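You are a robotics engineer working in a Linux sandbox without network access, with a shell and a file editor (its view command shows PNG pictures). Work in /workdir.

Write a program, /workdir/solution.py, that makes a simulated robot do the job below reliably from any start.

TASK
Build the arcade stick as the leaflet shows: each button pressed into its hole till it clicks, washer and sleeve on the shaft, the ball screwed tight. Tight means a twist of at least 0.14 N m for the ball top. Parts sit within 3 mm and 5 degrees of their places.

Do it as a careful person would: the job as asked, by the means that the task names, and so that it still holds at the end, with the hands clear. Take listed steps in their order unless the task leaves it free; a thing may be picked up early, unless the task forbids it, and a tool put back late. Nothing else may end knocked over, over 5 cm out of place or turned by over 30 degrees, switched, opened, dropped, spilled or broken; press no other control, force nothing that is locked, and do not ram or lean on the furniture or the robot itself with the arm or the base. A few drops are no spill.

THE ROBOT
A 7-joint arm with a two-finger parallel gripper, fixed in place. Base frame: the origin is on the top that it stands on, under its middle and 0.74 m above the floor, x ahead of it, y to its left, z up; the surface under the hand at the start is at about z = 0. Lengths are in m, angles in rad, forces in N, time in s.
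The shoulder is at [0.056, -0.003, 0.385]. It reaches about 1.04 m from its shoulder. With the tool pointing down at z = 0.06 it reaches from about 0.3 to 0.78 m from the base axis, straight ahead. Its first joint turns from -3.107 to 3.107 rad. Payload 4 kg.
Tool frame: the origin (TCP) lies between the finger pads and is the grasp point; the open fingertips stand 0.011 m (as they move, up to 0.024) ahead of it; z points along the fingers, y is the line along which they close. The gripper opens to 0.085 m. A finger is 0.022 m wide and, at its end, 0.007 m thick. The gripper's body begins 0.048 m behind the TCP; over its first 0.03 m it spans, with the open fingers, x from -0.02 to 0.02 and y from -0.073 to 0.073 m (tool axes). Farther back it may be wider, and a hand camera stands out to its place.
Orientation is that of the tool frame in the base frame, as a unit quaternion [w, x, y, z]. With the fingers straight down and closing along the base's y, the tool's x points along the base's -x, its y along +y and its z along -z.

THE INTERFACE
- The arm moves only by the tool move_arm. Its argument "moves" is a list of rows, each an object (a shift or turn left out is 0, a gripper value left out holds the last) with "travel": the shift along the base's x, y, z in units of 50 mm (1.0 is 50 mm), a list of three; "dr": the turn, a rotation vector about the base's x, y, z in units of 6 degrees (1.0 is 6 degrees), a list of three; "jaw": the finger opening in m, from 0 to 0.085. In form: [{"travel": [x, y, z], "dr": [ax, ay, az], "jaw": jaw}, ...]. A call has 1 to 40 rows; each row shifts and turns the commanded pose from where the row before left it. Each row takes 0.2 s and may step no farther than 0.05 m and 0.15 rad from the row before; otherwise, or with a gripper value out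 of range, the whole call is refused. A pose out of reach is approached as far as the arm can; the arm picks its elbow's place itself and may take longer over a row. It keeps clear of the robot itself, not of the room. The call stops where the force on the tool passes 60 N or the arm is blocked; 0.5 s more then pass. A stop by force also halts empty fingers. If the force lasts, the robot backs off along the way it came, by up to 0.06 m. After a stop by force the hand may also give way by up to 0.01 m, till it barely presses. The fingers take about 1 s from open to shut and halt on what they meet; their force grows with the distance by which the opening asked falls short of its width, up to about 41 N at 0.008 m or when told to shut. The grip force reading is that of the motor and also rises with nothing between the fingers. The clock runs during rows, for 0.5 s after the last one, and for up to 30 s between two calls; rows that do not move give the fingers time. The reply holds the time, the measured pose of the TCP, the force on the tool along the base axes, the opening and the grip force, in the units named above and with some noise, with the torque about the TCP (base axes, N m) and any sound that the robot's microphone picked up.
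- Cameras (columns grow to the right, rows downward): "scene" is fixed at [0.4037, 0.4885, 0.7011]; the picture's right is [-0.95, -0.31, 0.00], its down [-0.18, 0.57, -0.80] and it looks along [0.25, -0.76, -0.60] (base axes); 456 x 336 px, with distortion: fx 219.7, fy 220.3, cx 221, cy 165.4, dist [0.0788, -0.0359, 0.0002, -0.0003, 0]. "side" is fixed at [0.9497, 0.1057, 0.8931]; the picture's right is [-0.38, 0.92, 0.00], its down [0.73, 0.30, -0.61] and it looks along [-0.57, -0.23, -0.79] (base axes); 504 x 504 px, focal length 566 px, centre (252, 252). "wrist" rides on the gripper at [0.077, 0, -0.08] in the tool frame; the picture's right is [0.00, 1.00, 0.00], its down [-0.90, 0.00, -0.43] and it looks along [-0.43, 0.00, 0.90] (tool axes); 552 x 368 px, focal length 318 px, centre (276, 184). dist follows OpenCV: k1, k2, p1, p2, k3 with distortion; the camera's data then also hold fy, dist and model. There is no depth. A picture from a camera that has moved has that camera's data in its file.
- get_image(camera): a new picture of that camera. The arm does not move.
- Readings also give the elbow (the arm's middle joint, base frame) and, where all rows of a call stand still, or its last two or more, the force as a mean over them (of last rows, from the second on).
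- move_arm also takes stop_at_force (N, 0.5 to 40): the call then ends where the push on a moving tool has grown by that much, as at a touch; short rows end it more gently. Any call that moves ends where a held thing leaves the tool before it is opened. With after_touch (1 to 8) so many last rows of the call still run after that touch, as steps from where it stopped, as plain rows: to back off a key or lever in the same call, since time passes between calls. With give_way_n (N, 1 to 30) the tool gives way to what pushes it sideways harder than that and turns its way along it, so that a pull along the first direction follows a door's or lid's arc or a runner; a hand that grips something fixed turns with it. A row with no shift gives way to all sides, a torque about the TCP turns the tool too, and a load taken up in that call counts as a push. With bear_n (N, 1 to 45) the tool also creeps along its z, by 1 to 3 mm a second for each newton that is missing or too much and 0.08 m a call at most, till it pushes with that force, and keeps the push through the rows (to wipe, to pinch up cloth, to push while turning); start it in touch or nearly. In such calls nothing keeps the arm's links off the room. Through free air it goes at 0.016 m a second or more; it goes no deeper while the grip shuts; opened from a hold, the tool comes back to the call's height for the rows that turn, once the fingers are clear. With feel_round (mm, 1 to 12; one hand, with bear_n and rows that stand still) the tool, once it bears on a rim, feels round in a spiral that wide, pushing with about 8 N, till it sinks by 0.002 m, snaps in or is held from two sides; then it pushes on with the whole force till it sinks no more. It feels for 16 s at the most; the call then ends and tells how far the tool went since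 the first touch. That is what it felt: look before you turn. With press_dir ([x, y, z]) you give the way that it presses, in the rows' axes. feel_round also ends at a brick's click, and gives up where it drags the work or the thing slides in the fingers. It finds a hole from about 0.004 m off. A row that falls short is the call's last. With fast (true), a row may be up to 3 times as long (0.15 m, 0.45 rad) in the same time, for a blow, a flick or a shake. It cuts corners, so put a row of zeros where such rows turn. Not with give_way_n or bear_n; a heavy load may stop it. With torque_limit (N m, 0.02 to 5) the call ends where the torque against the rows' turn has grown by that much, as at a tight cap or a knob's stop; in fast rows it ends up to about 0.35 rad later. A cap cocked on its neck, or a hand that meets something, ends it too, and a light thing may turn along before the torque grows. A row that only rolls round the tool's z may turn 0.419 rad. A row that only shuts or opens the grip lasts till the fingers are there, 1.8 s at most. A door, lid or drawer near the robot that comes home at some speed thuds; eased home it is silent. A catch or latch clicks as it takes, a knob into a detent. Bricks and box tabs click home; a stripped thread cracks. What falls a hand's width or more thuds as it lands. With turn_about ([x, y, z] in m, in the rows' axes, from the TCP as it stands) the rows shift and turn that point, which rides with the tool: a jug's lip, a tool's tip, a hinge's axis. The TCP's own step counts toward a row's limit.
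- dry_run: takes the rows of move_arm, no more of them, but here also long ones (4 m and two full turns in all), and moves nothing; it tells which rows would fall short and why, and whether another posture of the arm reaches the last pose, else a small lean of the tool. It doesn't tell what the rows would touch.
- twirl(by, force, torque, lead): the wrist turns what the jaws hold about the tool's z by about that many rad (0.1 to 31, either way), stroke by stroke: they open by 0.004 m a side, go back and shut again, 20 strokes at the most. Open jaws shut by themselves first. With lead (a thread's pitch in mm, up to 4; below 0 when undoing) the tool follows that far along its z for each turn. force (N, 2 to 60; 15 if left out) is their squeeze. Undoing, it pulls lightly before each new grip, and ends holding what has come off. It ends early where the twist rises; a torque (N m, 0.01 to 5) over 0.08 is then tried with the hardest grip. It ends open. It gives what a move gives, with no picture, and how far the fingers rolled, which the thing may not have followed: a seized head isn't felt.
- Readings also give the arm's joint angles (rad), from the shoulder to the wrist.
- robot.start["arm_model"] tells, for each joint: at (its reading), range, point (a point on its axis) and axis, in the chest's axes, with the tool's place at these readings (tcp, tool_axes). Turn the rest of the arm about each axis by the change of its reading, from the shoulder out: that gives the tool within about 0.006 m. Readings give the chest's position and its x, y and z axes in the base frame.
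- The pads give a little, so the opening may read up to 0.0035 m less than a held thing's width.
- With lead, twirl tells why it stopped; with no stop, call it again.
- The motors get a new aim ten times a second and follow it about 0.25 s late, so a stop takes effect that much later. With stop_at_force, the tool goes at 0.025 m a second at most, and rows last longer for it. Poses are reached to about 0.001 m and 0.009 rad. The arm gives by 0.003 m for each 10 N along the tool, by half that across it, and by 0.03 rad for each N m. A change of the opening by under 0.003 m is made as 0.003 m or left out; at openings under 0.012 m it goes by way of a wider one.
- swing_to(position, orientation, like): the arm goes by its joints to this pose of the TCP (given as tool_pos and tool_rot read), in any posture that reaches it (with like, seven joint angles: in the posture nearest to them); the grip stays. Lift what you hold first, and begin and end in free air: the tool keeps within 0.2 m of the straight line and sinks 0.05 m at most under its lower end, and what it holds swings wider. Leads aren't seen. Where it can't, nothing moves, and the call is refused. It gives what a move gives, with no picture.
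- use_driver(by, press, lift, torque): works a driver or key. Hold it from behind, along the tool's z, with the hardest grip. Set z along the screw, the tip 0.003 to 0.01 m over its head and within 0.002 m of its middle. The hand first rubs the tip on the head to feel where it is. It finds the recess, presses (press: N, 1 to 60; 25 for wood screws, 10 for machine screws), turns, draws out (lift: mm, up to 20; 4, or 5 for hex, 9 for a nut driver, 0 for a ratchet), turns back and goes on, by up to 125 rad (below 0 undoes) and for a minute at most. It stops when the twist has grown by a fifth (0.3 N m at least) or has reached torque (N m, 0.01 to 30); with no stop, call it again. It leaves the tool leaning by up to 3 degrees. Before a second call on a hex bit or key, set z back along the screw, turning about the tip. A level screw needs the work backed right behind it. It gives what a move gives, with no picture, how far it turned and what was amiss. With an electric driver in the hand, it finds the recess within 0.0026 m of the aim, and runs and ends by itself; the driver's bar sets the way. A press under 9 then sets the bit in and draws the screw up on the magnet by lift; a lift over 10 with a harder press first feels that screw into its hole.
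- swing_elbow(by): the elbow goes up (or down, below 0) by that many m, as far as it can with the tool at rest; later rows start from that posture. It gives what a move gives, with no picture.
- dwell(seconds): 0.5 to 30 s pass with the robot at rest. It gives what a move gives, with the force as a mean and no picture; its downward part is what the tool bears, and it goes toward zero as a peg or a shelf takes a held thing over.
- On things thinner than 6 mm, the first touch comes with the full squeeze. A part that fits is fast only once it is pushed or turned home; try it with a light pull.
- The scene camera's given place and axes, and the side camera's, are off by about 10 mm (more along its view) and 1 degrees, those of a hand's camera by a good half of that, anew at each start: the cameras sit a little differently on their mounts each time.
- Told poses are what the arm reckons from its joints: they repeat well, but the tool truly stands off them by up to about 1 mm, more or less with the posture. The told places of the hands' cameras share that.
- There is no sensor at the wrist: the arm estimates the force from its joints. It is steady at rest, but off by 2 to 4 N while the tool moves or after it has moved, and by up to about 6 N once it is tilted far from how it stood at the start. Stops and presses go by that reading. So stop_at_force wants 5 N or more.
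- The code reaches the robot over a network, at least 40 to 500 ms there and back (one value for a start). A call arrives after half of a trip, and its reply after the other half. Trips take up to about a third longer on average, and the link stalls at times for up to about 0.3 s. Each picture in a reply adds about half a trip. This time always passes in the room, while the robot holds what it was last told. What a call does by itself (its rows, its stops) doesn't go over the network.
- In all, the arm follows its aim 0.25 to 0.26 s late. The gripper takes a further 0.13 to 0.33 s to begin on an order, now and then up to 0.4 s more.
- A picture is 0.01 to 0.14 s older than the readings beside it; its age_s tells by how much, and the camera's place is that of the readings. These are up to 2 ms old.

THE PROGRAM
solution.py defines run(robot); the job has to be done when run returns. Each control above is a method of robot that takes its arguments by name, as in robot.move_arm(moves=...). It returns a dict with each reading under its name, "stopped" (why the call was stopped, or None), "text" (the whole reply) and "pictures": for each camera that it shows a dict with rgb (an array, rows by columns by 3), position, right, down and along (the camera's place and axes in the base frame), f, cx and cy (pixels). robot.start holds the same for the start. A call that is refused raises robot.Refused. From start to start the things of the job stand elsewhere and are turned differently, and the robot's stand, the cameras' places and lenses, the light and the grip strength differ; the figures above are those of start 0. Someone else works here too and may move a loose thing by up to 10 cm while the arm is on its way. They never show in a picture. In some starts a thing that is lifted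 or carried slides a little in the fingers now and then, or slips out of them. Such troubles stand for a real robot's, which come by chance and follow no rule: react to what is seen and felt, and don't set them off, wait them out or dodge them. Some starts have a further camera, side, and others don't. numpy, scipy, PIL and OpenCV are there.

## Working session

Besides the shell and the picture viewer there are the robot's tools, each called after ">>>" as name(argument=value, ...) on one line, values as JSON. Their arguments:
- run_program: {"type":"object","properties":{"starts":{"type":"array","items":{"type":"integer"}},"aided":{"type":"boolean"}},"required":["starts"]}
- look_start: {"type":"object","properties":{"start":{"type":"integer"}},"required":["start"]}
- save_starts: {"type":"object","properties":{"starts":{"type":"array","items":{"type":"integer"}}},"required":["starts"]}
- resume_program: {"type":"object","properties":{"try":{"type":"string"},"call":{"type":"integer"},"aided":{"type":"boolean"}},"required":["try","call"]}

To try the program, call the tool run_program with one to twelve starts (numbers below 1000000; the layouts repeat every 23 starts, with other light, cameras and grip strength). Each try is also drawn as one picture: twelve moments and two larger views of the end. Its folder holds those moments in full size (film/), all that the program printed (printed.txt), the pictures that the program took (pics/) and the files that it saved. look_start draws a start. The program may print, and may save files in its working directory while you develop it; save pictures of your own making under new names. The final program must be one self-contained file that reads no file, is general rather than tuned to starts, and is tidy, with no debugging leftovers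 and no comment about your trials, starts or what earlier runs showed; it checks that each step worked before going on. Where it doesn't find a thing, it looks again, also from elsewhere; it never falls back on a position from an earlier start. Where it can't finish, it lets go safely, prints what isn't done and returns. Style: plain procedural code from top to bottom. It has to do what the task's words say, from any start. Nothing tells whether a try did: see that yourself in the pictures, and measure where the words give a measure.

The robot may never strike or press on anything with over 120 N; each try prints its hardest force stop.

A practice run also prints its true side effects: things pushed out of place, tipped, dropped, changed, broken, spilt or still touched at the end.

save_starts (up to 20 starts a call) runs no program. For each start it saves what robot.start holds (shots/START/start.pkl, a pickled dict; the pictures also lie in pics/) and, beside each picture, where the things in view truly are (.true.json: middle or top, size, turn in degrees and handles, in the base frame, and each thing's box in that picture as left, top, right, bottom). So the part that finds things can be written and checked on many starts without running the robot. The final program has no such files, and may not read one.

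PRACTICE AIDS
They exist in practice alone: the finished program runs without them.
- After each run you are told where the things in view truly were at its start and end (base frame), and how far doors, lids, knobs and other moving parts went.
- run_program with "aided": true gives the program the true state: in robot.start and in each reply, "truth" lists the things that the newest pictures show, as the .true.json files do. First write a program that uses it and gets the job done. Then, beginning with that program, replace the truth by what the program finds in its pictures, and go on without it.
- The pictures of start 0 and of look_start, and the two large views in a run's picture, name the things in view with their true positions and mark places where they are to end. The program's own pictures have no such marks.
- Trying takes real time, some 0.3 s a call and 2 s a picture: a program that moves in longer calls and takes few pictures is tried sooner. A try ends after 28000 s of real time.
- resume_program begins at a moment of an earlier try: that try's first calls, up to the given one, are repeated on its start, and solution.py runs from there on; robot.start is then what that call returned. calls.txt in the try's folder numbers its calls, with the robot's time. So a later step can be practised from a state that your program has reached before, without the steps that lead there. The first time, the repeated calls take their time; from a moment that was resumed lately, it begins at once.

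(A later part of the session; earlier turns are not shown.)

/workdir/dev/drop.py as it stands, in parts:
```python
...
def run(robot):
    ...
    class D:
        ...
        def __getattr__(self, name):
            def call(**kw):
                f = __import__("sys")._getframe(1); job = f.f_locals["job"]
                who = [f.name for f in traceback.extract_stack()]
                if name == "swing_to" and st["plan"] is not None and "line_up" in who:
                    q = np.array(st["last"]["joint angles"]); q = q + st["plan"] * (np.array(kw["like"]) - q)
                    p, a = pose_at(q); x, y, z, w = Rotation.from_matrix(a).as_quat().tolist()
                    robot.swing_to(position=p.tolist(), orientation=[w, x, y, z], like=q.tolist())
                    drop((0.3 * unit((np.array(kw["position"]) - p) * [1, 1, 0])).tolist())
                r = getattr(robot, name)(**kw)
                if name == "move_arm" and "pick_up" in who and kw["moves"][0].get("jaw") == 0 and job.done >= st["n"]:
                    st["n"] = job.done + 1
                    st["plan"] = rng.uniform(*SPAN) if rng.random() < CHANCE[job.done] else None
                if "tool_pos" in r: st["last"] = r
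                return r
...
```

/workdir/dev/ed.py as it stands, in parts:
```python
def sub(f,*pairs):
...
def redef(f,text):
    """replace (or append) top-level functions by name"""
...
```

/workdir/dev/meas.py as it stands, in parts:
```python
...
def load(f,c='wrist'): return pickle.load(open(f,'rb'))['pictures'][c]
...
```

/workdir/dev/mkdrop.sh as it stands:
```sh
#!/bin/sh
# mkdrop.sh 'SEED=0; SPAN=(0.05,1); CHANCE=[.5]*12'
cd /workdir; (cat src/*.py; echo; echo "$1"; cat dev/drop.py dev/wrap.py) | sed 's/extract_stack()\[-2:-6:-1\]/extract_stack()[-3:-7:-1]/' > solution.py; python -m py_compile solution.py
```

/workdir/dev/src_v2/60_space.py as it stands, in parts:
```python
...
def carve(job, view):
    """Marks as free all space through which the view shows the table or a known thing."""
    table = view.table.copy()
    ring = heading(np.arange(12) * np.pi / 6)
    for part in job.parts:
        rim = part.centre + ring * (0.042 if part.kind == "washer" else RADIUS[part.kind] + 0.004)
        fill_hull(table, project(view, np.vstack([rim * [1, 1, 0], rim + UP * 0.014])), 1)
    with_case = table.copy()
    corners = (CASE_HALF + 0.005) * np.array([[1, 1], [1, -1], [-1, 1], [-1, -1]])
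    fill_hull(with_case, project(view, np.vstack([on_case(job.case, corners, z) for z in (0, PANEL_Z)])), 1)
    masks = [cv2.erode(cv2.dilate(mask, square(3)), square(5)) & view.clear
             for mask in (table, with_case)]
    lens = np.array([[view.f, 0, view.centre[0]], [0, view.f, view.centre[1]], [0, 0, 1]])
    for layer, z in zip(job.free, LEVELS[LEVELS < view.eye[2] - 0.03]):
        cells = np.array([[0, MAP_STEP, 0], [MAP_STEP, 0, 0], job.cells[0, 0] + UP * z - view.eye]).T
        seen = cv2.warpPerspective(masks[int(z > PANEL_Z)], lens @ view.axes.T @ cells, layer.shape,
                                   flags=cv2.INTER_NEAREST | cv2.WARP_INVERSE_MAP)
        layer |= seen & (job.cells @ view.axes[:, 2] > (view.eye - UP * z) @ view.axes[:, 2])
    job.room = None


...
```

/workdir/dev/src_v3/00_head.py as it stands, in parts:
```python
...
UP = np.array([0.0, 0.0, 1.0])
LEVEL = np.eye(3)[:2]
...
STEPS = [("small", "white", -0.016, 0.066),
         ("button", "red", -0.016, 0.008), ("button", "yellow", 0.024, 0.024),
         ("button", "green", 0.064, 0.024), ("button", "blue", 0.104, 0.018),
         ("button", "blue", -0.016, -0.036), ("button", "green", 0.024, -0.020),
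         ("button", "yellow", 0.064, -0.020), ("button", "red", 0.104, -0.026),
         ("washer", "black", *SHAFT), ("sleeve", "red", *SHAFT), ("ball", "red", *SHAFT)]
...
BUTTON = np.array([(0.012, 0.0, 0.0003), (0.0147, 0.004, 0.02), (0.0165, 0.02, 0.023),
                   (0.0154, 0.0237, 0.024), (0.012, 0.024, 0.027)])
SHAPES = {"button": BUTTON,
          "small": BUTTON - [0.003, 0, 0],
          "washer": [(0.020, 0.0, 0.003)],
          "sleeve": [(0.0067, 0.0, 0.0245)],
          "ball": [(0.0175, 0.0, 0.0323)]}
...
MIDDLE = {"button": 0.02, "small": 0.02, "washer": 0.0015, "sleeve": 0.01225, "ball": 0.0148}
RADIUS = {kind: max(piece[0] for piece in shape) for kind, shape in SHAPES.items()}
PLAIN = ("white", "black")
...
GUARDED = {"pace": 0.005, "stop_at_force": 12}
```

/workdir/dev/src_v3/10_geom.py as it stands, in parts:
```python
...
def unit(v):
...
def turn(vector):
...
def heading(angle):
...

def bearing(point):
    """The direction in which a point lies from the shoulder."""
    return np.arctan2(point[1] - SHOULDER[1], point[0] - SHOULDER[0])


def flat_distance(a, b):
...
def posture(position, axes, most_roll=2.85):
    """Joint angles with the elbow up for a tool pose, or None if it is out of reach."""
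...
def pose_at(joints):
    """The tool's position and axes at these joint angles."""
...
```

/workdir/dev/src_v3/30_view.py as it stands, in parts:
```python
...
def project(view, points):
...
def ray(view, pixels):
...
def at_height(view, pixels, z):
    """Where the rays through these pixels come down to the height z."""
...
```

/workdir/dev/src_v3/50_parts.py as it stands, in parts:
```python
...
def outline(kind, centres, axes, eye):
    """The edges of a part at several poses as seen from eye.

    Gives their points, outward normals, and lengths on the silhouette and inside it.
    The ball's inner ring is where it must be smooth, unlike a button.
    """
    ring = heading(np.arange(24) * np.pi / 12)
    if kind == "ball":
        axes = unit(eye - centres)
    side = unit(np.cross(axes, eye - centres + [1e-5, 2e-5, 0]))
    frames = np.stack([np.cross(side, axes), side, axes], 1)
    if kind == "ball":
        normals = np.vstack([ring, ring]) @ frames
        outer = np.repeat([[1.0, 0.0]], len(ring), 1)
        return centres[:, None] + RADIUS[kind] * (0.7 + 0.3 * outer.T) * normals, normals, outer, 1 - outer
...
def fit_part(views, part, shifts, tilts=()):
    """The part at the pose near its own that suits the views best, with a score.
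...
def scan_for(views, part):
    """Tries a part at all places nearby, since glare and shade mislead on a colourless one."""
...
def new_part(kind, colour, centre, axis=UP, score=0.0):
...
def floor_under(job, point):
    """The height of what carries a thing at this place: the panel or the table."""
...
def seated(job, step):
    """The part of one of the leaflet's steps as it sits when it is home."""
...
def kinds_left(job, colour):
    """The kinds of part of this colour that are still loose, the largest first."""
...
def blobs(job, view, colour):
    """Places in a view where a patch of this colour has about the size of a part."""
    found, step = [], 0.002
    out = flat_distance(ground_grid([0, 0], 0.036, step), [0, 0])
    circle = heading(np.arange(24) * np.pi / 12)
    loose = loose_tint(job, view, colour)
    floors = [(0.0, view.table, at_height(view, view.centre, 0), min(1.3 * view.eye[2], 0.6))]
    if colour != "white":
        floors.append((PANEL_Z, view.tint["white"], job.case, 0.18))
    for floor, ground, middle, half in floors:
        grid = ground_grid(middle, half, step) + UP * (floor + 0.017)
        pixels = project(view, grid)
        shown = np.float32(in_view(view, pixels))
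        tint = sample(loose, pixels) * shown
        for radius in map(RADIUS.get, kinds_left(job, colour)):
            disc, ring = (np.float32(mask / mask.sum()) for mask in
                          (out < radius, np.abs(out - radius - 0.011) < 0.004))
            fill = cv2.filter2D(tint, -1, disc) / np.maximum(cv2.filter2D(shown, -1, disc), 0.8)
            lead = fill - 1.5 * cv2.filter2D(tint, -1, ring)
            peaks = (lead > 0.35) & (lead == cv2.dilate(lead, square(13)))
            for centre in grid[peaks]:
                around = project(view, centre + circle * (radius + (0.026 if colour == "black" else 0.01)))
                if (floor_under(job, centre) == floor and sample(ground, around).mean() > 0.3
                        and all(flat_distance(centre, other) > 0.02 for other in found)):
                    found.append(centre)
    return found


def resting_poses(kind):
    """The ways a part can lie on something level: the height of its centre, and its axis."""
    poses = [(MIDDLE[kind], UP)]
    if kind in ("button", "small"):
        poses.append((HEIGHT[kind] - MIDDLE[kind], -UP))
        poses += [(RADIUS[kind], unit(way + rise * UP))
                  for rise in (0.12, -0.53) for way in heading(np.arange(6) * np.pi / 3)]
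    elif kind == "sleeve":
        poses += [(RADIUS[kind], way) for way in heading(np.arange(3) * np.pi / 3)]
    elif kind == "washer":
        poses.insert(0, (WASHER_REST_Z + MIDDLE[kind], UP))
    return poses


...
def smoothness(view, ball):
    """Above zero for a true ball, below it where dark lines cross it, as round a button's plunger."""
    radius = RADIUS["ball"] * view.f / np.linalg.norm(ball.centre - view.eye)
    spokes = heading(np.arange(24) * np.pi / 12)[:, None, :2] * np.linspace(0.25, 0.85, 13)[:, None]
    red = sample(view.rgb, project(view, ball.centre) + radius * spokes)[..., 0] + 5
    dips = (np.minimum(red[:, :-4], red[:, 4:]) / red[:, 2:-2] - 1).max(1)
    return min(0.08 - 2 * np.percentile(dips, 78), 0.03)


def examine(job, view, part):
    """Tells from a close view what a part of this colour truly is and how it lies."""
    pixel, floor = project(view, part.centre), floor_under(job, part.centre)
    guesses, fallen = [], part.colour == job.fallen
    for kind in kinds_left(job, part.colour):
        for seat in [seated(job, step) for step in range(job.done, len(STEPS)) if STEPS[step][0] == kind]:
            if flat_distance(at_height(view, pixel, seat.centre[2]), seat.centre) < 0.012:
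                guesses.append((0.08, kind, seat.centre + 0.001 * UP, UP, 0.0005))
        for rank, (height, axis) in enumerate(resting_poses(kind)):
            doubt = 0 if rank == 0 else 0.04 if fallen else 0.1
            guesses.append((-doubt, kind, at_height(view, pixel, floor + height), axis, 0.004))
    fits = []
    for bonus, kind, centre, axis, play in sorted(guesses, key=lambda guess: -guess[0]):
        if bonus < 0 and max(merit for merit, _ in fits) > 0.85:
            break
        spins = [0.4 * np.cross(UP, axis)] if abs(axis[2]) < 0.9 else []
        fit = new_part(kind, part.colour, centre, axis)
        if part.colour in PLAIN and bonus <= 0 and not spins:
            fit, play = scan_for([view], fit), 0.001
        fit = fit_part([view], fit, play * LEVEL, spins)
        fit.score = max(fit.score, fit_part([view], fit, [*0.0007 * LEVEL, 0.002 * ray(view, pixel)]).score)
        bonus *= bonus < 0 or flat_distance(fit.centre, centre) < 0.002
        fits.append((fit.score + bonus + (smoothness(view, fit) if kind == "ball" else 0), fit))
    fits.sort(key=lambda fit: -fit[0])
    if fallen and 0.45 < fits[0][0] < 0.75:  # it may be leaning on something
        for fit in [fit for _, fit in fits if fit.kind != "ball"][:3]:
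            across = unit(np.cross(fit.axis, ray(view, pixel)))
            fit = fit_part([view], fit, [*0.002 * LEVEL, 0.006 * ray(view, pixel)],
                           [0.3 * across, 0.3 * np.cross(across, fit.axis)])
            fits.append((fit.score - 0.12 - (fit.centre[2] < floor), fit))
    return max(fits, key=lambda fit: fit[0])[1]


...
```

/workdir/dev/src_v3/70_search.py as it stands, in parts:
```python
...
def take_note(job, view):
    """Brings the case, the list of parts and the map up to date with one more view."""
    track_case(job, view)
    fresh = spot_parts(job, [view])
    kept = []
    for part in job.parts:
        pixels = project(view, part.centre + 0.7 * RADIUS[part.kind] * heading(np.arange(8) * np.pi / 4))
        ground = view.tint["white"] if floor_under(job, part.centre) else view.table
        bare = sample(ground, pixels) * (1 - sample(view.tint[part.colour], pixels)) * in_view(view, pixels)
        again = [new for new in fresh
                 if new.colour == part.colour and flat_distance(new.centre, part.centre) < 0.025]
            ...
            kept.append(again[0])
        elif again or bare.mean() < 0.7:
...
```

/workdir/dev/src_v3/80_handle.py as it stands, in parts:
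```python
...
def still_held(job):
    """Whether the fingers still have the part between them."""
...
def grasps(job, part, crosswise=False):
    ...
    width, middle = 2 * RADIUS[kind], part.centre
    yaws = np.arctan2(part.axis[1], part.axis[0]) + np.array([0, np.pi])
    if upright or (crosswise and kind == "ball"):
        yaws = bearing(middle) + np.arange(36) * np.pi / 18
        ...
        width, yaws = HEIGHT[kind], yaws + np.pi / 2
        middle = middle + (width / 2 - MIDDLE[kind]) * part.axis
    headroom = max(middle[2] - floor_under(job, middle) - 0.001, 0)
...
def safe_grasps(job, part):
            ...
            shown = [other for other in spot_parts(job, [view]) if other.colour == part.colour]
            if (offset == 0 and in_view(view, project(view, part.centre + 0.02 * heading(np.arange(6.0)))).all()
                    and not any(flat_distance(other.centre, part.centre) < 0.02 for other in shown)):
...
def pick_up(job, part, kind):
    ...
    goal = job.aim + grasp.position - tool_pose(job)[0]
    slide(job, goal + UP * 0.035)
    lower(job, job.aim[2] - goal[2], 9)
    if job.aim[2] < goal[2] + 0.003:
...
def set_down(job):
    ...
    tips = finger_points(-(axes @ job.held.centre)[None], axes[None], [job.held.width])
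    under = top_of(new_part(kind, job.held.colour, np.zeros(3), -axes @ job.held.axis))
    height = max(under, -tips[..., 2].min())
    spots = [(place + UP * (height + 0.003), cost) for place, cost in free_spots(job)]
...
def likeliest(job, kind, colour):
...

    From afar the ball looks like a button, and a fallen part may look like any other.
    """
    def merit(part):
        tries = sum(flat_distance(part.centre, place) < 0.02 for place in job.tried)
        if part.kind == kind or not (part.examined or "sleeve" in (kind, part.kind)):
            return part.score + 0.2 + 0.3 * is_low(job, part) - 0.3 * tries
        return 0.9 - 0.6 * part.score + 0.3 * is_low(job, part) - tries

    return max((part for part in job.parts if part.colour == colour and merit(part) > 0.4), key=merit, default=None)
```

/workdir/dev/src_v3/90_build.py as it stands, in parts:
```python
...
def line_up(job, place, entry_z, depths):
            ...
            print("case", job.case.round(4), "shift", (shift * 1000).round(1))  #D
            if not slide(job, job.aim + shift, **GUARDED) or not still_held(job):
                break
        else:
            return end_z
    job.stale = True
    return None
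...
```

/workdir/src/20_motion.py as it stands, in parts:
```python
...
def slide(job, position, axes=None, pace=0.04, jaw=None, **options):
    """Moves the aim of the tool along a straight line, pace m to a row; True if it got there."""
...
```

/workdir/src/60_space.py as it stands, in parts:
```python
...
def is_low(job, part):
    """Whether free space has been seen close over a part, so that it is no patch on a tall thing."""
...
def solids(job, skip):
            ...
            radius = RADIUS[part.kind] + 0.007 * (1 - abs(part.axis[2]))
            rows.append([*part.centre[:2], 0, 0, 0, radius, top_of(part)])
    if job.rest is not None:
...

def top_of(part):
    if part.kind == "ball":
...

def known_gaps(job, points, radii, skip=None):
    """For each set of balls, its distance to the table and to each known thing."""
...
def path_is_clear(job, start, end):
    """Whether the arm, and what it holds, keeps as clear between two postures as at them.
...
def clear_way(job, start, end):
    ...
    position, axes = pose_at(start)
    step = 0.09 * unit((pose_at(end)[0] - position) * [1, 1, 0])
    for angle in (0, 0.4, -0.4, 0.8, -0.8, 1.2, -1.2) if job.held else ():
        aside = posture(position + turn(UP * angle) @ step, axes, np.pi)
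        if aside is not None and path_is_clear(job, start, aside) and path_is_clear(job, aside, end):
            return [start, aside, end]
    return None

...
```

View /workdir/view/a.png

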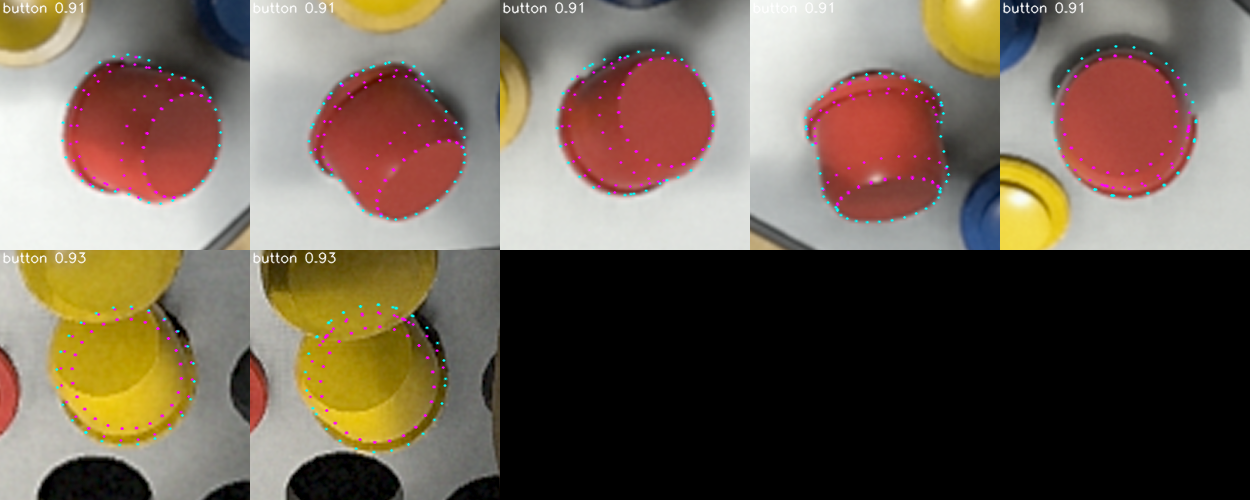

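```bash
cd /workdir/dev && python - <<'E'
from ed import *
redef('50_parts','''def examine(job, view, part):
    """Tells from a close view what a part of this colour truly is and how it lies."""
    pixel, floor = project(view, part.centre), floor_under(job, part.centre)
    way, fallen, fits = ray(view, pixel), part.colour == job.fallen, []
    for bonus, fit, play in likely_poses(job, view, part):
        if bonus < 0 and not fallen and max(merit for merit, _ in fits) > 0.85:
            break
        tilts = [0.4 * np.cross(UP, fit.axis)] if abs(fit.axis[2]) < 0.9 else []
        if tilts and bonus > 0:
            tilts.append(0.5 * np.cross(tilts[0], fit.axis))
        if part.colour in PLAIN and bonus <= 0 and not tilts:
            fit, play = scan_for([view], fit), 0.001
        guess, fit = fit, fit_part([view], fit, play * LEVEL, tilts)
        sized = fit_part([view], fit, [*0.0007 * LEVEL, 0.002 * way])
        fit.score = max(fit.score, sized.score - 20 * max(np.linalg.norm(sized.centre - fit.centre) - 0.006, 0))
        if bonus > 0 and flat_distance(fit.centre, guess.centre) > 4 * play:
            bonus = 0
        fits.append((fit.score + bonus + (smoothness(view, fit) if fit.kind == "ball" else 0), fit))
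    fits.sort(key=lambda fit: -fit[0])
    if fallen and 0.45 < fits[0][0] < 0.75:  # it may be leaning on something
        for fit in [fit for _, fit in fits if fit.kind != "ball"][:3]:
            across = unit(np.cross(fit.axis, way))
            fit = fit_part([view], fit, [*0.002 * LEVEL, 0.006 * way],
                           [0.3 * across, 0.3 * np.cross(across, fit.axis)])
            if fit.centre[2] - underside(fit.kind, fit.axis) > floor - (0.012 if floor else 0.003):
                fits.append((fit.score - 0.12, fit))
    return max(fits, key=lambda fit: fit[0])[1]
''')
sub('50_parts','def examine(','''def likely_poses(job, view, part):
    """What a part in this view may be and how it may lie, the likeliest first.

    Rows of a bonus for the guess, the part as guessed, and about how far off it may be.
    """
    pixel, floor = project(view, part.centre), floor_under(job, part.centre)
    guesses, doubt = [], 0.04 if part.colour == job.fallen else 0.1
    for kind in kinds_left(job, part.colour):
        for seat in [seated(job, step) for step in range(job.done, len(STEPS)) if STEPS[step][0] == kind]:
            if flat_distance(at_height(view, pixel, seat.centre[2]), seat.centre) < 0.015:
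                guesses.append((0.08, kind, seat.centre + 0.001 * UP, UP, 0.0005))
                if kind == "button":  # head first in a hole
                    guesses.append((0.01, kind, seat.centre + 0.003 * UP, -UP, 0.0005))
                    guesses += [(0.01, kind, seat.centre + 0.001 * UP, unit(way - UP), 0.001) for way in circle(6)]
        for rank, (height, axis) in enumerate(resting_poses(kind)):
            guesses.append((-doubt * (rank > 0), kind, at_height(view, pixel, floor + height), axis, 0.004))
    guesses.sort(key=lambda guess: -guess[0])
    return [(bonus, new_part(kind, part.colour, centre, axis), play) for bonus, kind, centre, axis, play in guesses]


def underside(kind, axis):
    """How far a part with this axis reaches below its centre."""
    return max((MIDDLE[kind] - z) * axis[2] + radius * np.hypot(*axis[:2])
               for radius, *ends in SHAPES[kind] for z in ends) if kind != "ball" else RADIUS[kind]


def examine(''')
sub('10_geom','def bearing(','''def circle(count):
    return heading(np.arange(count) * 2 * np.pi / count)


def bearing(''')
sub('50_parts','ring = heading(np.arange(24) * np.pi / 12)','ring = circle(24)','    circle = heading(np.arange(24) * np.pi / 12)\n','','centre + circle * (','centre + circle(24) * (',
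 'heading(np.arange(6) * np.pi / 3)','circle(6)','heading(np.arange(3) * np.pi / 3)','circle(3)','heading(np.arange(24) * np.pi / 12)[','circle(24)[','heading(np.arange(12) * np.pi / 6)','circle(12)')
sub('70_search','heading(np.arange(8) * np.pi / 4)','circle(8)')
sub('80_handle','heading(np.arange(6.0))','circle(6)',
 '''    under = top_of(new_part(kind, job.held.colour, np.zeros(3), -axes @ job.held.axis))
    height = max(under, -tips[..., 2].min())''','''    height = max(underside(kind, axes @ job.held.axis), -tips[..., 2].min())''')
s=open('/workdir/src/60_space.py').read()
a=s.index('def top_of'); b=s.index('def known_gaps'); s=s[:a]+s[b:]
s=s.replace('radius, top_of(part)])','radius, part.centre[2] + underside(part.kind, -part.axis)])')
open('/workdir/src/60_space.py','w').write(s)
sub('60_space','''    step = 0.09 * unit((pose_at(end)[0] - position) * [1, 1, 0])
    for angle in (0, 0.4, -0.4, 0.8, -0.8, 1.2, -1.2) if job.held else ():
        aside = posture(position + turn(UP * angle) @ step, axes, np.pi)
        if aside is not None and path_is_clear(job, start, aside) and path_is_clear(job, aside, end):
            return [start, aside, end]
''','''    onward = unit((pose_at(end)[0] - position) * [1, 1, 0])
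    for step in (0.09, 0.18) if job.held else ():
        for angle in (0, 0.4, -0.4, 0.8, -0.8, 1.2, -1.2):
            aside = posture(position + step * turn(UP * angle) @ onward, axes, np.pi)
            if aside is not None and path_is_clear(job, start, aside) and path_is_clear(job, aside, end):
                return [start, aside, end]
''')
sub('80_handle','''    yaws = np.arctan2(part.axis[1], part.axis[0]) + np.array([0, np.pi])
''','''    if kind == "button" and part.axis[2] < -0.4 and middle[2] < floor_under(job, middle) + 0.006:
        width, middle = 2 * BUTTON[1, 0], middle - 0.013 * part.axis  # by its body, as its rim is in a hole
    yaws = np.arctan2(part.axis[1], part.axis[0]) + np.array([0, np.pi])
''','''        middle = middle + (width / 2 - MIDDLE[kind]) * part.axis''','''        middle = part.centre + (width / 2 - MIDDLE[kind]) * part.axis''',
'''    slide(job, goal + UP * 0.035)
''','''    if kind == "washer" and part.centre[2] < floor_under(job, part.centre) + 0.003:
        goal -= 0.0012 * UP  # the fingertips have to graze what it lies on
    slide(job, goal + UP * 0.035)
''',
'''    From afar the ball looks like a button, and a fallen part may look like any other.
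''','''    From afar the ball looks like a button, and a fallen part may look like any other.
    One that has fallen on the panel comes first, since it is in the way.
''',
'''        if part.kind == kind or not (part.examined or "sleeve" in (kind, part.kind)):
            return part.score + 0.2 + 0.3 * is_low(job, part) - 0.3 * tries
        return 0.9 - 0.6 * part.score + 0.3 * is_low(job, part) - tries
''','''        place = 0.3 * is_low(job, part) + (colour == job.fallen and floor_under(job, part.centre) > 0)
        if part.kind == kind or not (part.examined or "sleeve" in (kind, part.kind)):
            return part.score + 0.2 + place - 0.3 * tries
        return 0.9 - 0.6 * part.score + place - tries
''','flat_distance(part.centre, place) < 0.02 for place in job.tried','flat_distance(part.centre, tried) < 0.02 for tried in job.tried')
sub('90_build','''            if not slide(job, job.aim + shift, **GUARDED) or not still_held(job):
                break
''','''            if not slide(job, job.aim + shift, **GUARDED) or not still_held(job):
                print("NOTE blocked")  #D
                job.stale = True
                return None
''')
E
grep -n top_of ../src/*.py; python t8.py | tail -27; (OMP_NUM_THREADS=1 python t4.py 0 & OMP_NUM_THREADS=1 python t4.py 1; wait)
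```

```text
015_start17 284 blue button 83 z 0.016 -> button 85 [-0.1  0.3 -0. ] 0.85 1.4s 
015_start17 309 blue button 83 z 0.016 -> button 84 [-0.2 -0.  -0.1] 0.75 1.7s 
015_start17 334 blue button 83 z 0.016 -> button 85 [-0.2  0.3 -0. ] 0.77 1.7s 
015_start17 358 blue button 83 z 0.016 -> button 84 [ 0.4  0.7 -0.1] 0.81 1.4s 
015_start9 302 green button 83 z 0.016 -> button 84 [-1.3 -0.5 -0.1] 0.89 1.3s 
015_start9 305 green button 83 z 0.016 -> button 84 [-0.6 -1.  -0.1] 0.88 1.3s 
015_start9 459 red button 118 z 0.019 -> button 115 [ 0.1 -0.6 -0. ] 0.72 1.8s 
015_start9 492 red button 118 z 0.019 -> button 116 [ 0.2 -0.5 -0. ] 0.73 1.8s 
015_start9 525 red button 118 z 0.019 -> button 116 [ 0.3 -0.4 -0. ] 0.87 1.5s 
015_start9 528 red button 118 z 0.019 -> button 116 [ 0.1 -0.6 -0. ] 0.67 1.9s 
016_start1 88 red ball 100 z 0.016 -> ball 0 [ 0.2 -1.6  0.2] 0.91 1.5s 
016_start1 91 red ball 100 z 0.016 -> ball 0 [ 0.9 -2.4  0.2] 0.81 1.6s 
020_start1 381 red button 138 z 0.061 -> button 137 [-0.9 -0.2  0.2] 0.99 2.5s 
020_start1 443 red button 138 z 0.061 -> button 138 [-0.8 -0.3  0.2] 1.0 2.5s 
020_start1 508 red button 138 z 0.061 -> button 146 [-1.  -0.3  0.7] 0.99 2.5s 
020_start1 556 red button 139 z 0.061 -> button 136 [-0.9  0.4  0.1] 0.98 2.5s 
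020_start2 272 blue button 83 z 0.016 -> button 83 [-0.3 -0.8 -0.1] 0.73 1.7s 
020_start2 276 blue button 83 z 0.016 -> button 83 [-0.5 -1.4 -0.2] 0.77 1.7s 
020_start2 280 blue button 83 z 0.016 -> button 84 [-0.2 -0.8 -0.1] 0.76 1.7s 
020_start2 283 blue button 83 z 0.016 -> button 85 [-0.3 -1.2  0. ] 0.69 1.7s 
020_start2 310 blue button 83 z 0.016 -> button 83 [-2.3 -1.8 -0.2] 0.7 1.7s 
020_start2 314 blue button 83 z 0.016 -> button 83 [-1.5 -1.4 -0.2] 0.75 1.7s 
020_start2 318 blue button 83 z 0.016 -> button 83 [-1.3 -1.1 -0.2] 0.93 1.4s 
020_start2 322 blue button 83 z 0.016 -> button 83 [-2.1 -1.8 -0.2] 0.7 1.7s 
020_start2 793 black washer 0 z 0.002 -> washer 0 [-2.1  0.1 -0.5] 1.0 0.1s 
020_start20 432 yellow button 10 z 0.072 -> button 0 [-0.5 -1.  -1.7] 0.79 1.4s 
020_start20 435 yellow button 10 z 0.072 -> button 0 [-1.1 -1.  -1.7] 0.7 1.8s 
013_start0 39 small 0 -> small 0 [-1.3354 -0.1586  6.    ] 0.72
014_start4 720 washer 0 -> washer 0 [-0.4486 -0.6228 -0.5   ] 0.62
015_start11 570 washer 0 -> washer 0 [-0.0502 -0.5277  0.5   ] 0.62
015_start9 528 button 118 -> ball 0 [-2.3044  0.2792 -4.2   ] 0.59
017_start11 64 small 0 -> small 0 [-0.8591 -0.2448  6.    ] 0.67
small [0.67 0.72 0.86]
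button [0.59 0.77 0.91]
washer [0.62 0.7  0.92]
sleeve [0.87 0.9  1.05]
ball [0.79 0.8  0.91]
013_start6 453 washer 0 -> washer 0 [ 0.2344  0.8455 -0.5   ] 0.7
014_start4 108 button 0 -> ball 0 [-1.1537 -1.6201  0.8   ] 0.84
014_start4 724 washer 0 -> washer 0 [-0.8322 -1.3918 -0.5   ] 0.66
015_start11 599 washer 0 -> washer 0 [-0.2021 -0.5501  0.5   ] 0.62
015_start11 636 washer 0 -> washer 0 [-0.1183 -0.3763  0.5   ] 0.56
015_start9 459 button 118 -> button 0 [-0.8291  0.0674  1.    ] 0.64
015_start9 492 button 118 -> button 0 [-0.5267 -0.0096  1.    ] 0.65
small [0.74 0.76 0.88]
button [0.64 0.76 0.87]
washer [0.56 0.65 0.9 ]
sleeve [0.84 0.88 1.06]
ball [0.76 0.77 0.88]
```

```bash
cd /workdir/dev && python - <<'E'
import pickle,glob
for d in sorted(glob.glob('/workdir/runs/01[5-8]*')):
    log=pickle.load(open(d+'/log.pkl','rb'))
    for i,(n,kw,r,who) in enumerate(log):
        if who.startswith(('slide<line_up','slide<approach','slide<travel','slide<overlook')) and r.get('stopped'): print(d[-12:],i,who[:20],r['stopped'][:60],r['tool_pos'])
E
```

```text
(no output)
```

```bash
cd /workdir && sed -i 's/drop((0.3 \* unit/drop((rng.choice(VEL) * unit/' dev/drop.py && dev/mkdrop.sh 'SEED=1; VEL=[0,0,0.1]; SPAN=(0.0,0.3); CHANCE=[0.5]+[.1]*8+[1,1,1]'
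```

```text
(no output)
```

>>> run_program(starts=[3,5,6,7], aided=true)

```text
start 3: the program ran to its end; ended at 1735 s after 770 calls; force stops 0; side effects: none; picture: runs/021_start3/film.png
truly, at the start (base frame, m): arcade stick case middle [0.429, -0.269, 0.047], turned -178.0 degrees; dust washer middle [0.651, -0.234, 0.016], turned -82.0 degrees; shaft sleeve middle [0.709, -0.387, 0.012], turned -117.0 degrees; red arcade button middle [0.607, -0.117, 0.014], turned 57.0 degrees; yellow arcade button middle [0.616, -0.004, 0.014], turned 48.0 degrees; green arcade button middle [0.317, -0.03, 0.014], turned -161.0 degrees; blue arcade button middle [0.474, -0.102, 0.014], turned 8.0 degrees; blue arcade button middle [0.222, -0.251, 0.014], turned -149.0 degrees; green arcade button middle [0.737, -0.159, 0.014], turned -39.0 degrees; yellow arcade button middle [0.146, -0.246, 0.014], turned -118.0 degrees; red arcade button middle [0.292, -0.088, 0.014], turned -20.0 degrees; small arcade button middle [0.209, -0.397, 0.014], turned 179.0 degrees; ball top middle [0.623, -0.401, 0.016], turned 163.0 degrees; arcade stick leaflet middle [0.478, -0.55, 0.133], turned 178.0 degrees; washer rest middle [0.651, -0.234, 0.007], turned -82.0 degrees; black lotion pump middle [0.083, -0.315, 0.111], slid to -0.0 (shut 0.0, open 0.006)
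truly, at the end (base frame, m): arcade stick case middle [0.429, -0.269, 0.047], turned -178.0 degrees; dust washer middle [0.517, -0.262, 0.058], turned 44.0 degrees; shaft sleeve middle [0.517, -0.263, 0.071], turned -65.0 degrees; red arcade button middle [0.325, -0.245, 0.051], turned -26.0 degrees; yellow arcade button middle [0.406, -0.293, 0.051], turned 135.0 degrees; green arcade button middle [0.405, -0.249, 0.051], turned -47.0 degrees; blue arcade button middle [0.326, -0.289, 0.051], turned 66.0 degrees; blue arcade button middle [0.444, -0.232, 0.051], turned 142.0 degrees; green arcade button middle [0.366, -0.294, 0.051], turned 60.0 degrees; yellow arcade button middle [0.365, -0.25, 0.051], turned -77.0 degrees; red arcade button middle [0.445, -0.276, 0.051], turned -144.0 degrees; small arcade button middle [0.447, -0.334, 0.051], turned 138.0 degrees; ball top middle [0.517, -0.262, 0.1], turned 102.0 degrees; washer rest middle [0.651, -0.234, 0.007], turned -82.0 degrees; arcade stick leaflet middle [0.478, -0.55, 0.133], turned 178.0 degrees
truly, parts that move: black lotion pump slides from 0 (shut) to 6 (open) mm: -0 at the start, -0 to -0 on the way, -0 at the end; red mist button slides from 0 (shut) to 5 (open) mm: -0 at the start, -0 to -0 on the way, -0 at the end; teal mist button slides from 0 (shut) to 5 (open) mm: -0 at the start, -0 to -0 on the way, -0 at the end
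The arcade stick is built.

start 5: the program ran to its end; ended at 1446 s after 695 calls; force stops 0; side effects: none; picture: runs/021_start5/film.png
truly, at the start (base frame, m): arcade stick case middle [0.425, -0.255, 0.047], turned 180.0 degrees; dust washer middle [0.656, -0.294, 0.016], turned -57.0 degrees; shaft sleeve middle [0.554, -0.382, 0.012], turned 55.0 degrees; red arcade button middle [0.487, -0.069, 0.014], turned 118.0 degrees; yellow arcade button middle [0.635, -0.085, 0.014], turned -125.0 degrees; green arcade button middle [0.344, -0.093, 0.014], turned 26.0 degrees; blue arcade button middle [0.408, -0.391, 0.014], turned 106.0 degrees; blue arcade button middle [0.205, -0.312, 0.014], turned 38.0 degrees; green arcade button middle [0.702, -0.38, 0.014], turned 27.0 degrees; yellow arcade button middle [0.227, -0.171, 0.014], turned -157.0 degrees; red arcade button middle [0.155, -0.402, 0.014], turned -100.0 degrees; small arcade button middle [0.222, -0.392, 0.014], turned -128.0 degrees; ball top middle [0.63, -0.214, 0.016], turned 47.0 degrees; washer rest middle [0.656, -0.294, 0.007], turned -57.0 degrees; arcade stick leaflet middle [0.481, -0.534, 0.133], turned -178.0 degrees
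truly, at the end (base frame, m): arcade stick case middle [0.425, -0.255, 0.047], turned 180.0 degrees; dust washer middle [0.59, -0.236, 0.002], turned -64.0 degrees; shaft sleeve middle [0.554, -0.382, 0.012], turned 55.0 degrees; red arcade button middle [0.441, -0.263, 0.051], turned 90.0 degrees; yellow arcade button middle [0.361, -0.235, 0.051], turned -124.0 degrees; green arcade button middle [0.401, -0.235, 0.051], turned 132.0 degrees; blue arcade button middle [0.321, -0.273, 0.051], turned -5.0 degrees; blue arcade button middle [0.441, -0.219, 0.051], turned -12.0 degrees; green arcade button middle [0.361, -0.279, 0.051], turned -87.0 degrees; yellow arcade button middle [0.401, -0.279, 0.051], turned -140.0 degrees; red arcade button middle [0.321, -0.229, 0.051], turned -144.0 degrees; small arcade button middle [0.441, -0.321, 0.051], turned 150.0 degrees; ball top middle [0.63, -0.214, 0.016], turned 47.0 degrees; red mist button middle [0.035, -0.32, 0.111], slid to -0.0 (shut 0.0, open 0.005); black lotion pump middle [0.083, -0.315, 0.111], slid to -0.0 (shut 0.0, open 0.006); teal mist button middle [-0.013, -0.32, 0.111], slid to -0.0 (shut 0.0, open 0.005)
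truly, parts that move: black lotion pump slides from 0 (shut) to 6 (open) mm: -0 at the start, -0 to -0 on the way, -0 at the end; red mist button slides from 0 (shut) to 5 (open) mm: -0 at the start, -0 to -0 on the way, -0 at the end; teal mist button slides from 0 (shut) to 5 (open) mm: -0 at the start, -0 to -0 on the way, -0 at the end; long pump slides from 0 (shut) to 20 (open) mm: -0 at the start, -0 to -0 on the way, -0 at the end
Not done: black washer, red sleeve, red ball

start 6: the program ran to its end; ended at 1527 s after 714 calls; force stops 0; side effects: none; picture: runs/021_start6/film.png
truly, at the start (base frame, m): arcade stick case middle [0.617, 0.259, 0.047], turned -136.0 degrees; dust washer middle [0.862, 0.41, 0.016], turned -34.0 degrees; shaft sleeve middle [0.825, 0.358, 0.012], turned 22.0 degrees; red arcade button middle [0.333, 0.184, 0.014], turned 56.0 degrees; yellow arcade button middle [0.777, 0.476, 0.014], turned -105.0 degrees; green arcade button middle [0.563, 0.04, 0.014], turned 31.0 degrees; blue arcade button middle [0.392, 0.121, 0.014], turned -47.0 degrees; blue arcade button middle [0.64, 0.071, 0.014], turned -147.0 degrees; green arcade button middle [0.442, 0.288, 0.014], turned 107.0 degrees; yellow arcade button middle [0.578, -0.065, 0.014], turned 27.0 degrees; red arcade button middle [0.459, 0.134, 0.014], turned -20.0 degrees; small arcade button middle [0.38, 0.316, 0.014], turned -136.0 degrees; ball top middle [0.484, 0.399, 0.016], turned 10.0 degrees; black lotion pump middle [0.423, -0.022, 0.111], slid to -0.0 (shut 0.0, open 0.006); red mist button middle [0.393, -0.06, 0.111], slid to -0.0 (shut 0.0, open 0.005); teal mist button middle [0.359, -0.094, 0.111], slid to -0.0 (shut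 0.0, open 0.005)
truly, at the end (base frame, m): arcade stick case middle [0.617, 0.259, 0.047], turned -136.0 degrees; dust washer middle [0.678, 0.323, 0.058], turned -45.0 degrees; shaft sleeve middle [0.677, 0.323, 0.071], turned 120.0 degrees; red arcade button middle [0.524, 0.205, 0.051], turned 64.0 degrees; yellow arcade button middle [0.557, 0.229, 0.051], turned -102.0 degrees; green arcade button middle [0.588, 0.197, 0.051], turned -35.0 degrees; blue arcade button middle [0.555, 0.174, 0.051], turned -39.0 degrees; blue arcade button middle [0.603, 0.296, 0.051], turned 44.0 degrees; green arcade button middle [0.586, 0.257, 0.051], turned -118.0 degrees; yellow arcade button middle [0.616, 0.225, 0.051], turned -47.0 degrees; red arcade button middle [0.634, 0.264, 0.051], turned -12.0 degrees; small arcade button middle [0.674, 0.223, 0.051], turned 65.0 degrees; ball top middle [0.677, 0.323, 0.1], turned 148.0 degrees; washer rest middle [0.865, 0.412, 0.007], turned -35.0 degrees; arcade stick leaflet middle [0.823, 0.061, 0.133], turned -135.0 degrees
truly, parts that move: black lotion pump slides from 0 (shut) to 6 (open) mm: -0 at the start, -0 to -0 on the way, -0 at the end; red mist button slides from 0 (shut) to 5 (open) mm: -0 at the start, -0 to -0 on the way, -0 at the end; teal mist button slides from 0 (shut) to 5 (open) mm: -0 at the start, -0 to -0 on the way, -0 at the end
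The arcade stick is built.

start 7: the program ran to its end; ended at 2256 s after 1039 calls; force stops 0; side effects: none; picture: runs/021_start7/film.png
truly, at the start (base frame, m): arcade stick case middle [0.2, -0.479, 0.047], turned 135.0 degrees; dust washer middle [0.269, -0.727, 0.016], turned -139.0 degrees; shaft sleeve middle [0.036, -0.528, 0.012], turned 5.0 degrees; red arcade button middle [0.338, -0.381, 0.014], turned -155.0 degrees; yellow arcade button middle [0.455, -0.629, 0.014], turned 85.0 degrees; green arcade button middle [0.037, -0.34, 0.014], turned 8.0 degrees; blue arcade button middle [0.13, -0.221, 0.014], turned -99.0 degrees; blue arcade button middle [0.258, -0.295, 0.014], turned 114.0 degrees; green arcade button middle [0.394, -0.751, 0.014], turned 136.0 degrees; yellow arcade button middle [0.194, -0.256, 0.014], turned 56.0 degrees; red arcade button middle [0.064, -0.278, 0.014], turned -104.0 degrees; small arcade button middle [-0.047, -0.465, 0.014], turned -143.0 degrees; ball top middle [0.375, -0.607, 0.016], turned 168.0 degrees
truly, at the end (base frame, m): arcade stick case middle [0.2, -0.479, 0.047], turned 135.0 degrees; dust washer middle [0.265, -0.539, 0.058], turned -59.0 degrees; shaft sleeve middle [0.265, -0.538, 0.071], turned -142.0 degrees; red arcade button middle [0.145, -0.387, 0.051], turned -105.0 degrees; yellow arcade button middle [0.169, -0.419, 0.051], turned 129.0 degrees; green arcade button middle [0.197, -0.448, 0.051], turned 85.0 degrees; blue arcade button middle [0.237, -0.465, 0.051], turned -138.0 degrees; blue arcade button middle [0.114, -0.418, 0.051], turned 165.0 degrees; green arcade button middle [0.138, -0.45, 0.051], turned 121.0 degrees; yellow arcade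 button middle [0.166, -0.479, 0.051], turned 102.0 degrees; red arcade button middle [0.206, -0.496, 0.051], turned -27.0 degrees; small arcade button middle [0.165, -0.537, 0.051], turned -66.0 degrees; ball top middle [0.265, -0.538, 0.1], turned 63.0 degrees; washer rest middle [0.267, -0.728, 0.007], turned -142.0 degrees; arcade stick leaflet middle [0.046, -0.729, 0.133], turned 135.0 degrees
truly, parts that move: black lotion pump slides from 0 (shut) to 6 (open) mm: -0 at the start, -0 to -0 on the way, -0 at the end; red mist button slides from 0 (shut) to 5 (open) mm: -0 at the start, -0 to -0 on the way, -0 at the end; teal mist button slides from 0 (shut) to 5 (open) mm: -0 at the start, -0 to -0 on the way, -0 at the end; long pump slides from 0 (shut) to 20 (open) mm: -0 at the start, -0 to -0 on the way, -0 at the end
The arcade stick is built.
```

```bash
cd /workdir; python dev/s.py 021; python dev/p.py 021_start5 | sed -n '/STEP 9/,$p' | cut -c1-180 | head -30
```

```text
== 021_start3 calls 771 pics 170 feel 0 grasps 32 refused 3 reach 0 The arcade stick is built.
   48 ['heard: thud'] call<swing<<genexpr><travel
   out 49 after 7.8s [ 21.4 -38.8  13. ]
   50 NOTE harness drop [0.2144, -0.3883, 0.1301]
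   53 LOST small 0.0
   54 NOTE no placing 99
   231 ['heard: thud'] call<swing<<genexpr><travel
   out 232 after 7.3s [ 15.4 -25.2  13. ]
   233 NOTE harness drop [0.1542, -0.2522, 0.1301]
   235 LOST button 0.0
   236 NOTE no placing 87
   out 496 after 6.9s [53.8 -4.8  8.8]
   497 NOTE harness drop [0.5384, -0.0479, 0.0881]
   500 LOST button 0.0
   501 NOTE no placing 57
   621 ['heard: thud'] call<swing<<genexpr><travel
   out 622 after 8.6s [ 63.9 -24.1  17. ]
   623 NOTE harness drop [0.6386, -0.2409, 0.1703]
   626 LOST washer 0.0
   627 NOTE no placing 132
   out 714 after 7.0s [ 69.4 -37.8   9.1]
   715 NOTE harness drop [0.6944, -0.3783, 0.0914]
   718 LOST sleeve 0.0
   719 NOTE no placing 124
   793 ['heard: thud'] call<swing<<genexpr><travel
   out 794 after 8.0s [ 62.2 -40.1  12.9]
   795 NOTE harness drop [0.6215, -0.4014, 0.1287]
   797 LOST ball 0.0
   798 NOTE no placing 33
== 021_start5 calls 696 pics 191 feel 0 grasps 21 refused 0 reach 0 Not done: black washer, red sleeve, red 
   271 ['heard: thud'] call<swing<<genexpr><travel
   out 272 after 8.8s [ 40.4 -12.4  13.5]
   273 NOTE harness drop [0.404, -0.1245, 0.1353]
   275 LOST button 0.0
   276 NOTE no placing 74
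   495 ['heard: thud'] call<swing<<genexpr><travel
   out 496 after 9.2s [ 63.3 -28.9  16.9]
   497 NOTE harness drop [0.6332, -0.289, 0.1691]
   500 LOST washer 0.0
   501 NOTE no placing 132
   541 LOST washer 0.0
   slid 542 set_jaw<pick_up<bring_ dust washer after 2.0s [ 0.6 -4.2 -0.6] tilt 0
   slid 616 slide<pick_up<bring_to dust washer after 138.3s [ 5.6  0.9 30.6] tilt -1
   slid 617 slide<lower<pick_up<br dust washer after 140.7s [ -3.8  -0.6 -34.7] tilt -1
   619 LOST washer 0.0
   slid 620 set_jaw<pick_up<bring_ dust washer after 2.4s [ 0.3  6.  -0.4] tilt -0
== 021_start6 calls 715 pics 148 feel 0 grasps 30 refused 1 reach 0 The arcade stick is built.
   48 ['heard: thud'] call<swing<<genexpr><travel
   out 49 after 7.7s [41.6 32.  13.1]
   50 NOTE harness drop [0.4157, 0.32, 0.1311]
   53 LOST small 0.0
   54 NOTE no placing 99
   250 NOTE caught button 0.0519
   521 ['heard: thud'] call<swing<<genexpr><travel
   out 522 after 7.3s [85.1 39.7 16.4]
   523 NOTE harness drop [0.8509, 0.3973, 0.164]
   527 LOST washer 0.0
   528 NOTE no placing 51
   614 ['heard: thud'] call<swing<<genexpr><travel
   out 615 after 7.3s [81.6 35.4 13.1]
   616 NOTE harness drop [0.8164, 0.3543, 0.131]
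   619 LOST sleeve 0.0
   620 NOTE no placing 84
   781 ['heard: thud'] call<swing<<genexpr><travel
   out 782 after 6.4s [50.2 39.7 13.2]
   783 NOTE harness drop [0.5023, 0.3972, 0.1316]
   785 LOST ball 0.0
   786 NOTE no placing 33
== 021_start7 calls 1040 pics 281 feel 0 grasps 31 refused 0 reach 0 The arcade stick is built.
   503 ['heard: thud'] call<swing<<genexpr><travel
   out 504 after 7.9s [ 27.1 -71.4  16.9]
   505 NOTE harness drop [0.2706, -0.7139, 0.1694]
   509 LOST washer 0.0
   510 NOTE no placing 93
   726 ['heard: thud'] call<swing<<genexpr><travel
   out 727 after 7.6s [  6.2 -52.5  16.9]
   728 NOTE harness drop [0.0624, -0.5254, 0.1693]
   733 LOST sleeve 0.0
   734 NOTE no placing 140
   872 ['heard: thud'] call<swing<<genexpr><travel
   out 873 after 7.3s [ 36.1 -60.4  13.3]
   874 NOTE harness drop [0.3614, -0.6043, 0.1326]
   876 LOST ball 0.0
   877 NOTE no placing 33
473 STEP 9 washer black 748.1
479 grasp [-0.46  1.13 -0.    0.9   0.    1.11 -0.  ] lean 0.0 doubt 0.08 0.04
481 seen black washer [ 0.6562 -0.2938  0.0155] [0. 0. 1.] 0.92
483 grasp [-0.47  1.14 -0.03  0.88  0.03  1.12  1.04] lean 0.0 doubt 0.087 0.04
485 seen black washer [ 0.6566 -0.2939  0.0155] [0. 0. 1.] 0.99
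488 seen black washer [ 0.6565 -0.2937  0.0155] [0. 0. 1.] 0.97
495 move_arm ['call', 'swing', ''] [0.6332, -0.289, 0.1691] [1.8, 0.1, 0.7] 0.0436 ['heard: thud']
497 NOTE harness drop [0.6332, -0.289, 0.1691]
500 LOST washer 0.0
501 NOTE no placing 132
532 grasp [-0.39  1.   -0.01  1.23  0.05  1.    0.3 ] lean -0.1 doubt 0.025 0.04
534 seen black washer [ 0.5903 -0.2238  0.0015] [0. 0. 1.] 0.92
537 seen black washer [ 0.5909 -0.2235  0.0015] [0. 0. 1.] 0.8
540 move_arm ['set_jaw', 'pick_up', 'bring_to_place'] [0.5948, -0.224, 0.0273] [-0.7, 0.7, 0.6] 0.0 ['stopped in row 2: the held thing left the tool; the commanded pose is now the 
541 LOST washer 0.0
568 grasp [-0.35  1.01  0.06  1.22 -0.02  1.01 -2.79] lean 0.1 doubt 0.034 0.04
570 seen black washer [ 0.5894 -0.2237  0.0015] [0. 0. 1.] 0.62
573 seen black washer [ 0.5982 -0.2082  0.0155] [0. 0. 1.] 0.36
610 grasp [-0.38  1.01  0.    1.22  0.04  1.01  0.3 ] lean -0.1 doubt 0.028 0.04
612 seen black washer [ 0.5906 -0.2235  0.0015] [0. 0. 1.] 0.92
615 seen black washer [ 0.5906 -0.2233  0.0015] [0. 0. 1.] 0.79
619 LOST washer 0.0
667 move_arm ['slide', 'overlook', 'safe_grasps'] [0.0611, -0.626, 0.3981] [-1.0, 0.1, -1.1] 0.0524 ['stopped in row 38: the force on the tool changed by as much as was asked; the 
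674 move_arm ['slide', 'overlook', 'safe_grasps'] [0.0556, -0.6071, 0.4061] [1.6, 2.0, 0.1] 0.0524 ['stopped in row 29: the force on the tool changed by as much as was asked; the c
702 grasp [-0.52  0.75  0.02  1.55 -0.02  0.84 -1.02] lean 0.0 doubt 0.086 0.04
704 seen black washer [ 0.4999 -0.2675  0.0715] [0. 0. 1.] 0.48
831 Not done: black washer, red sleeve, red ball
```

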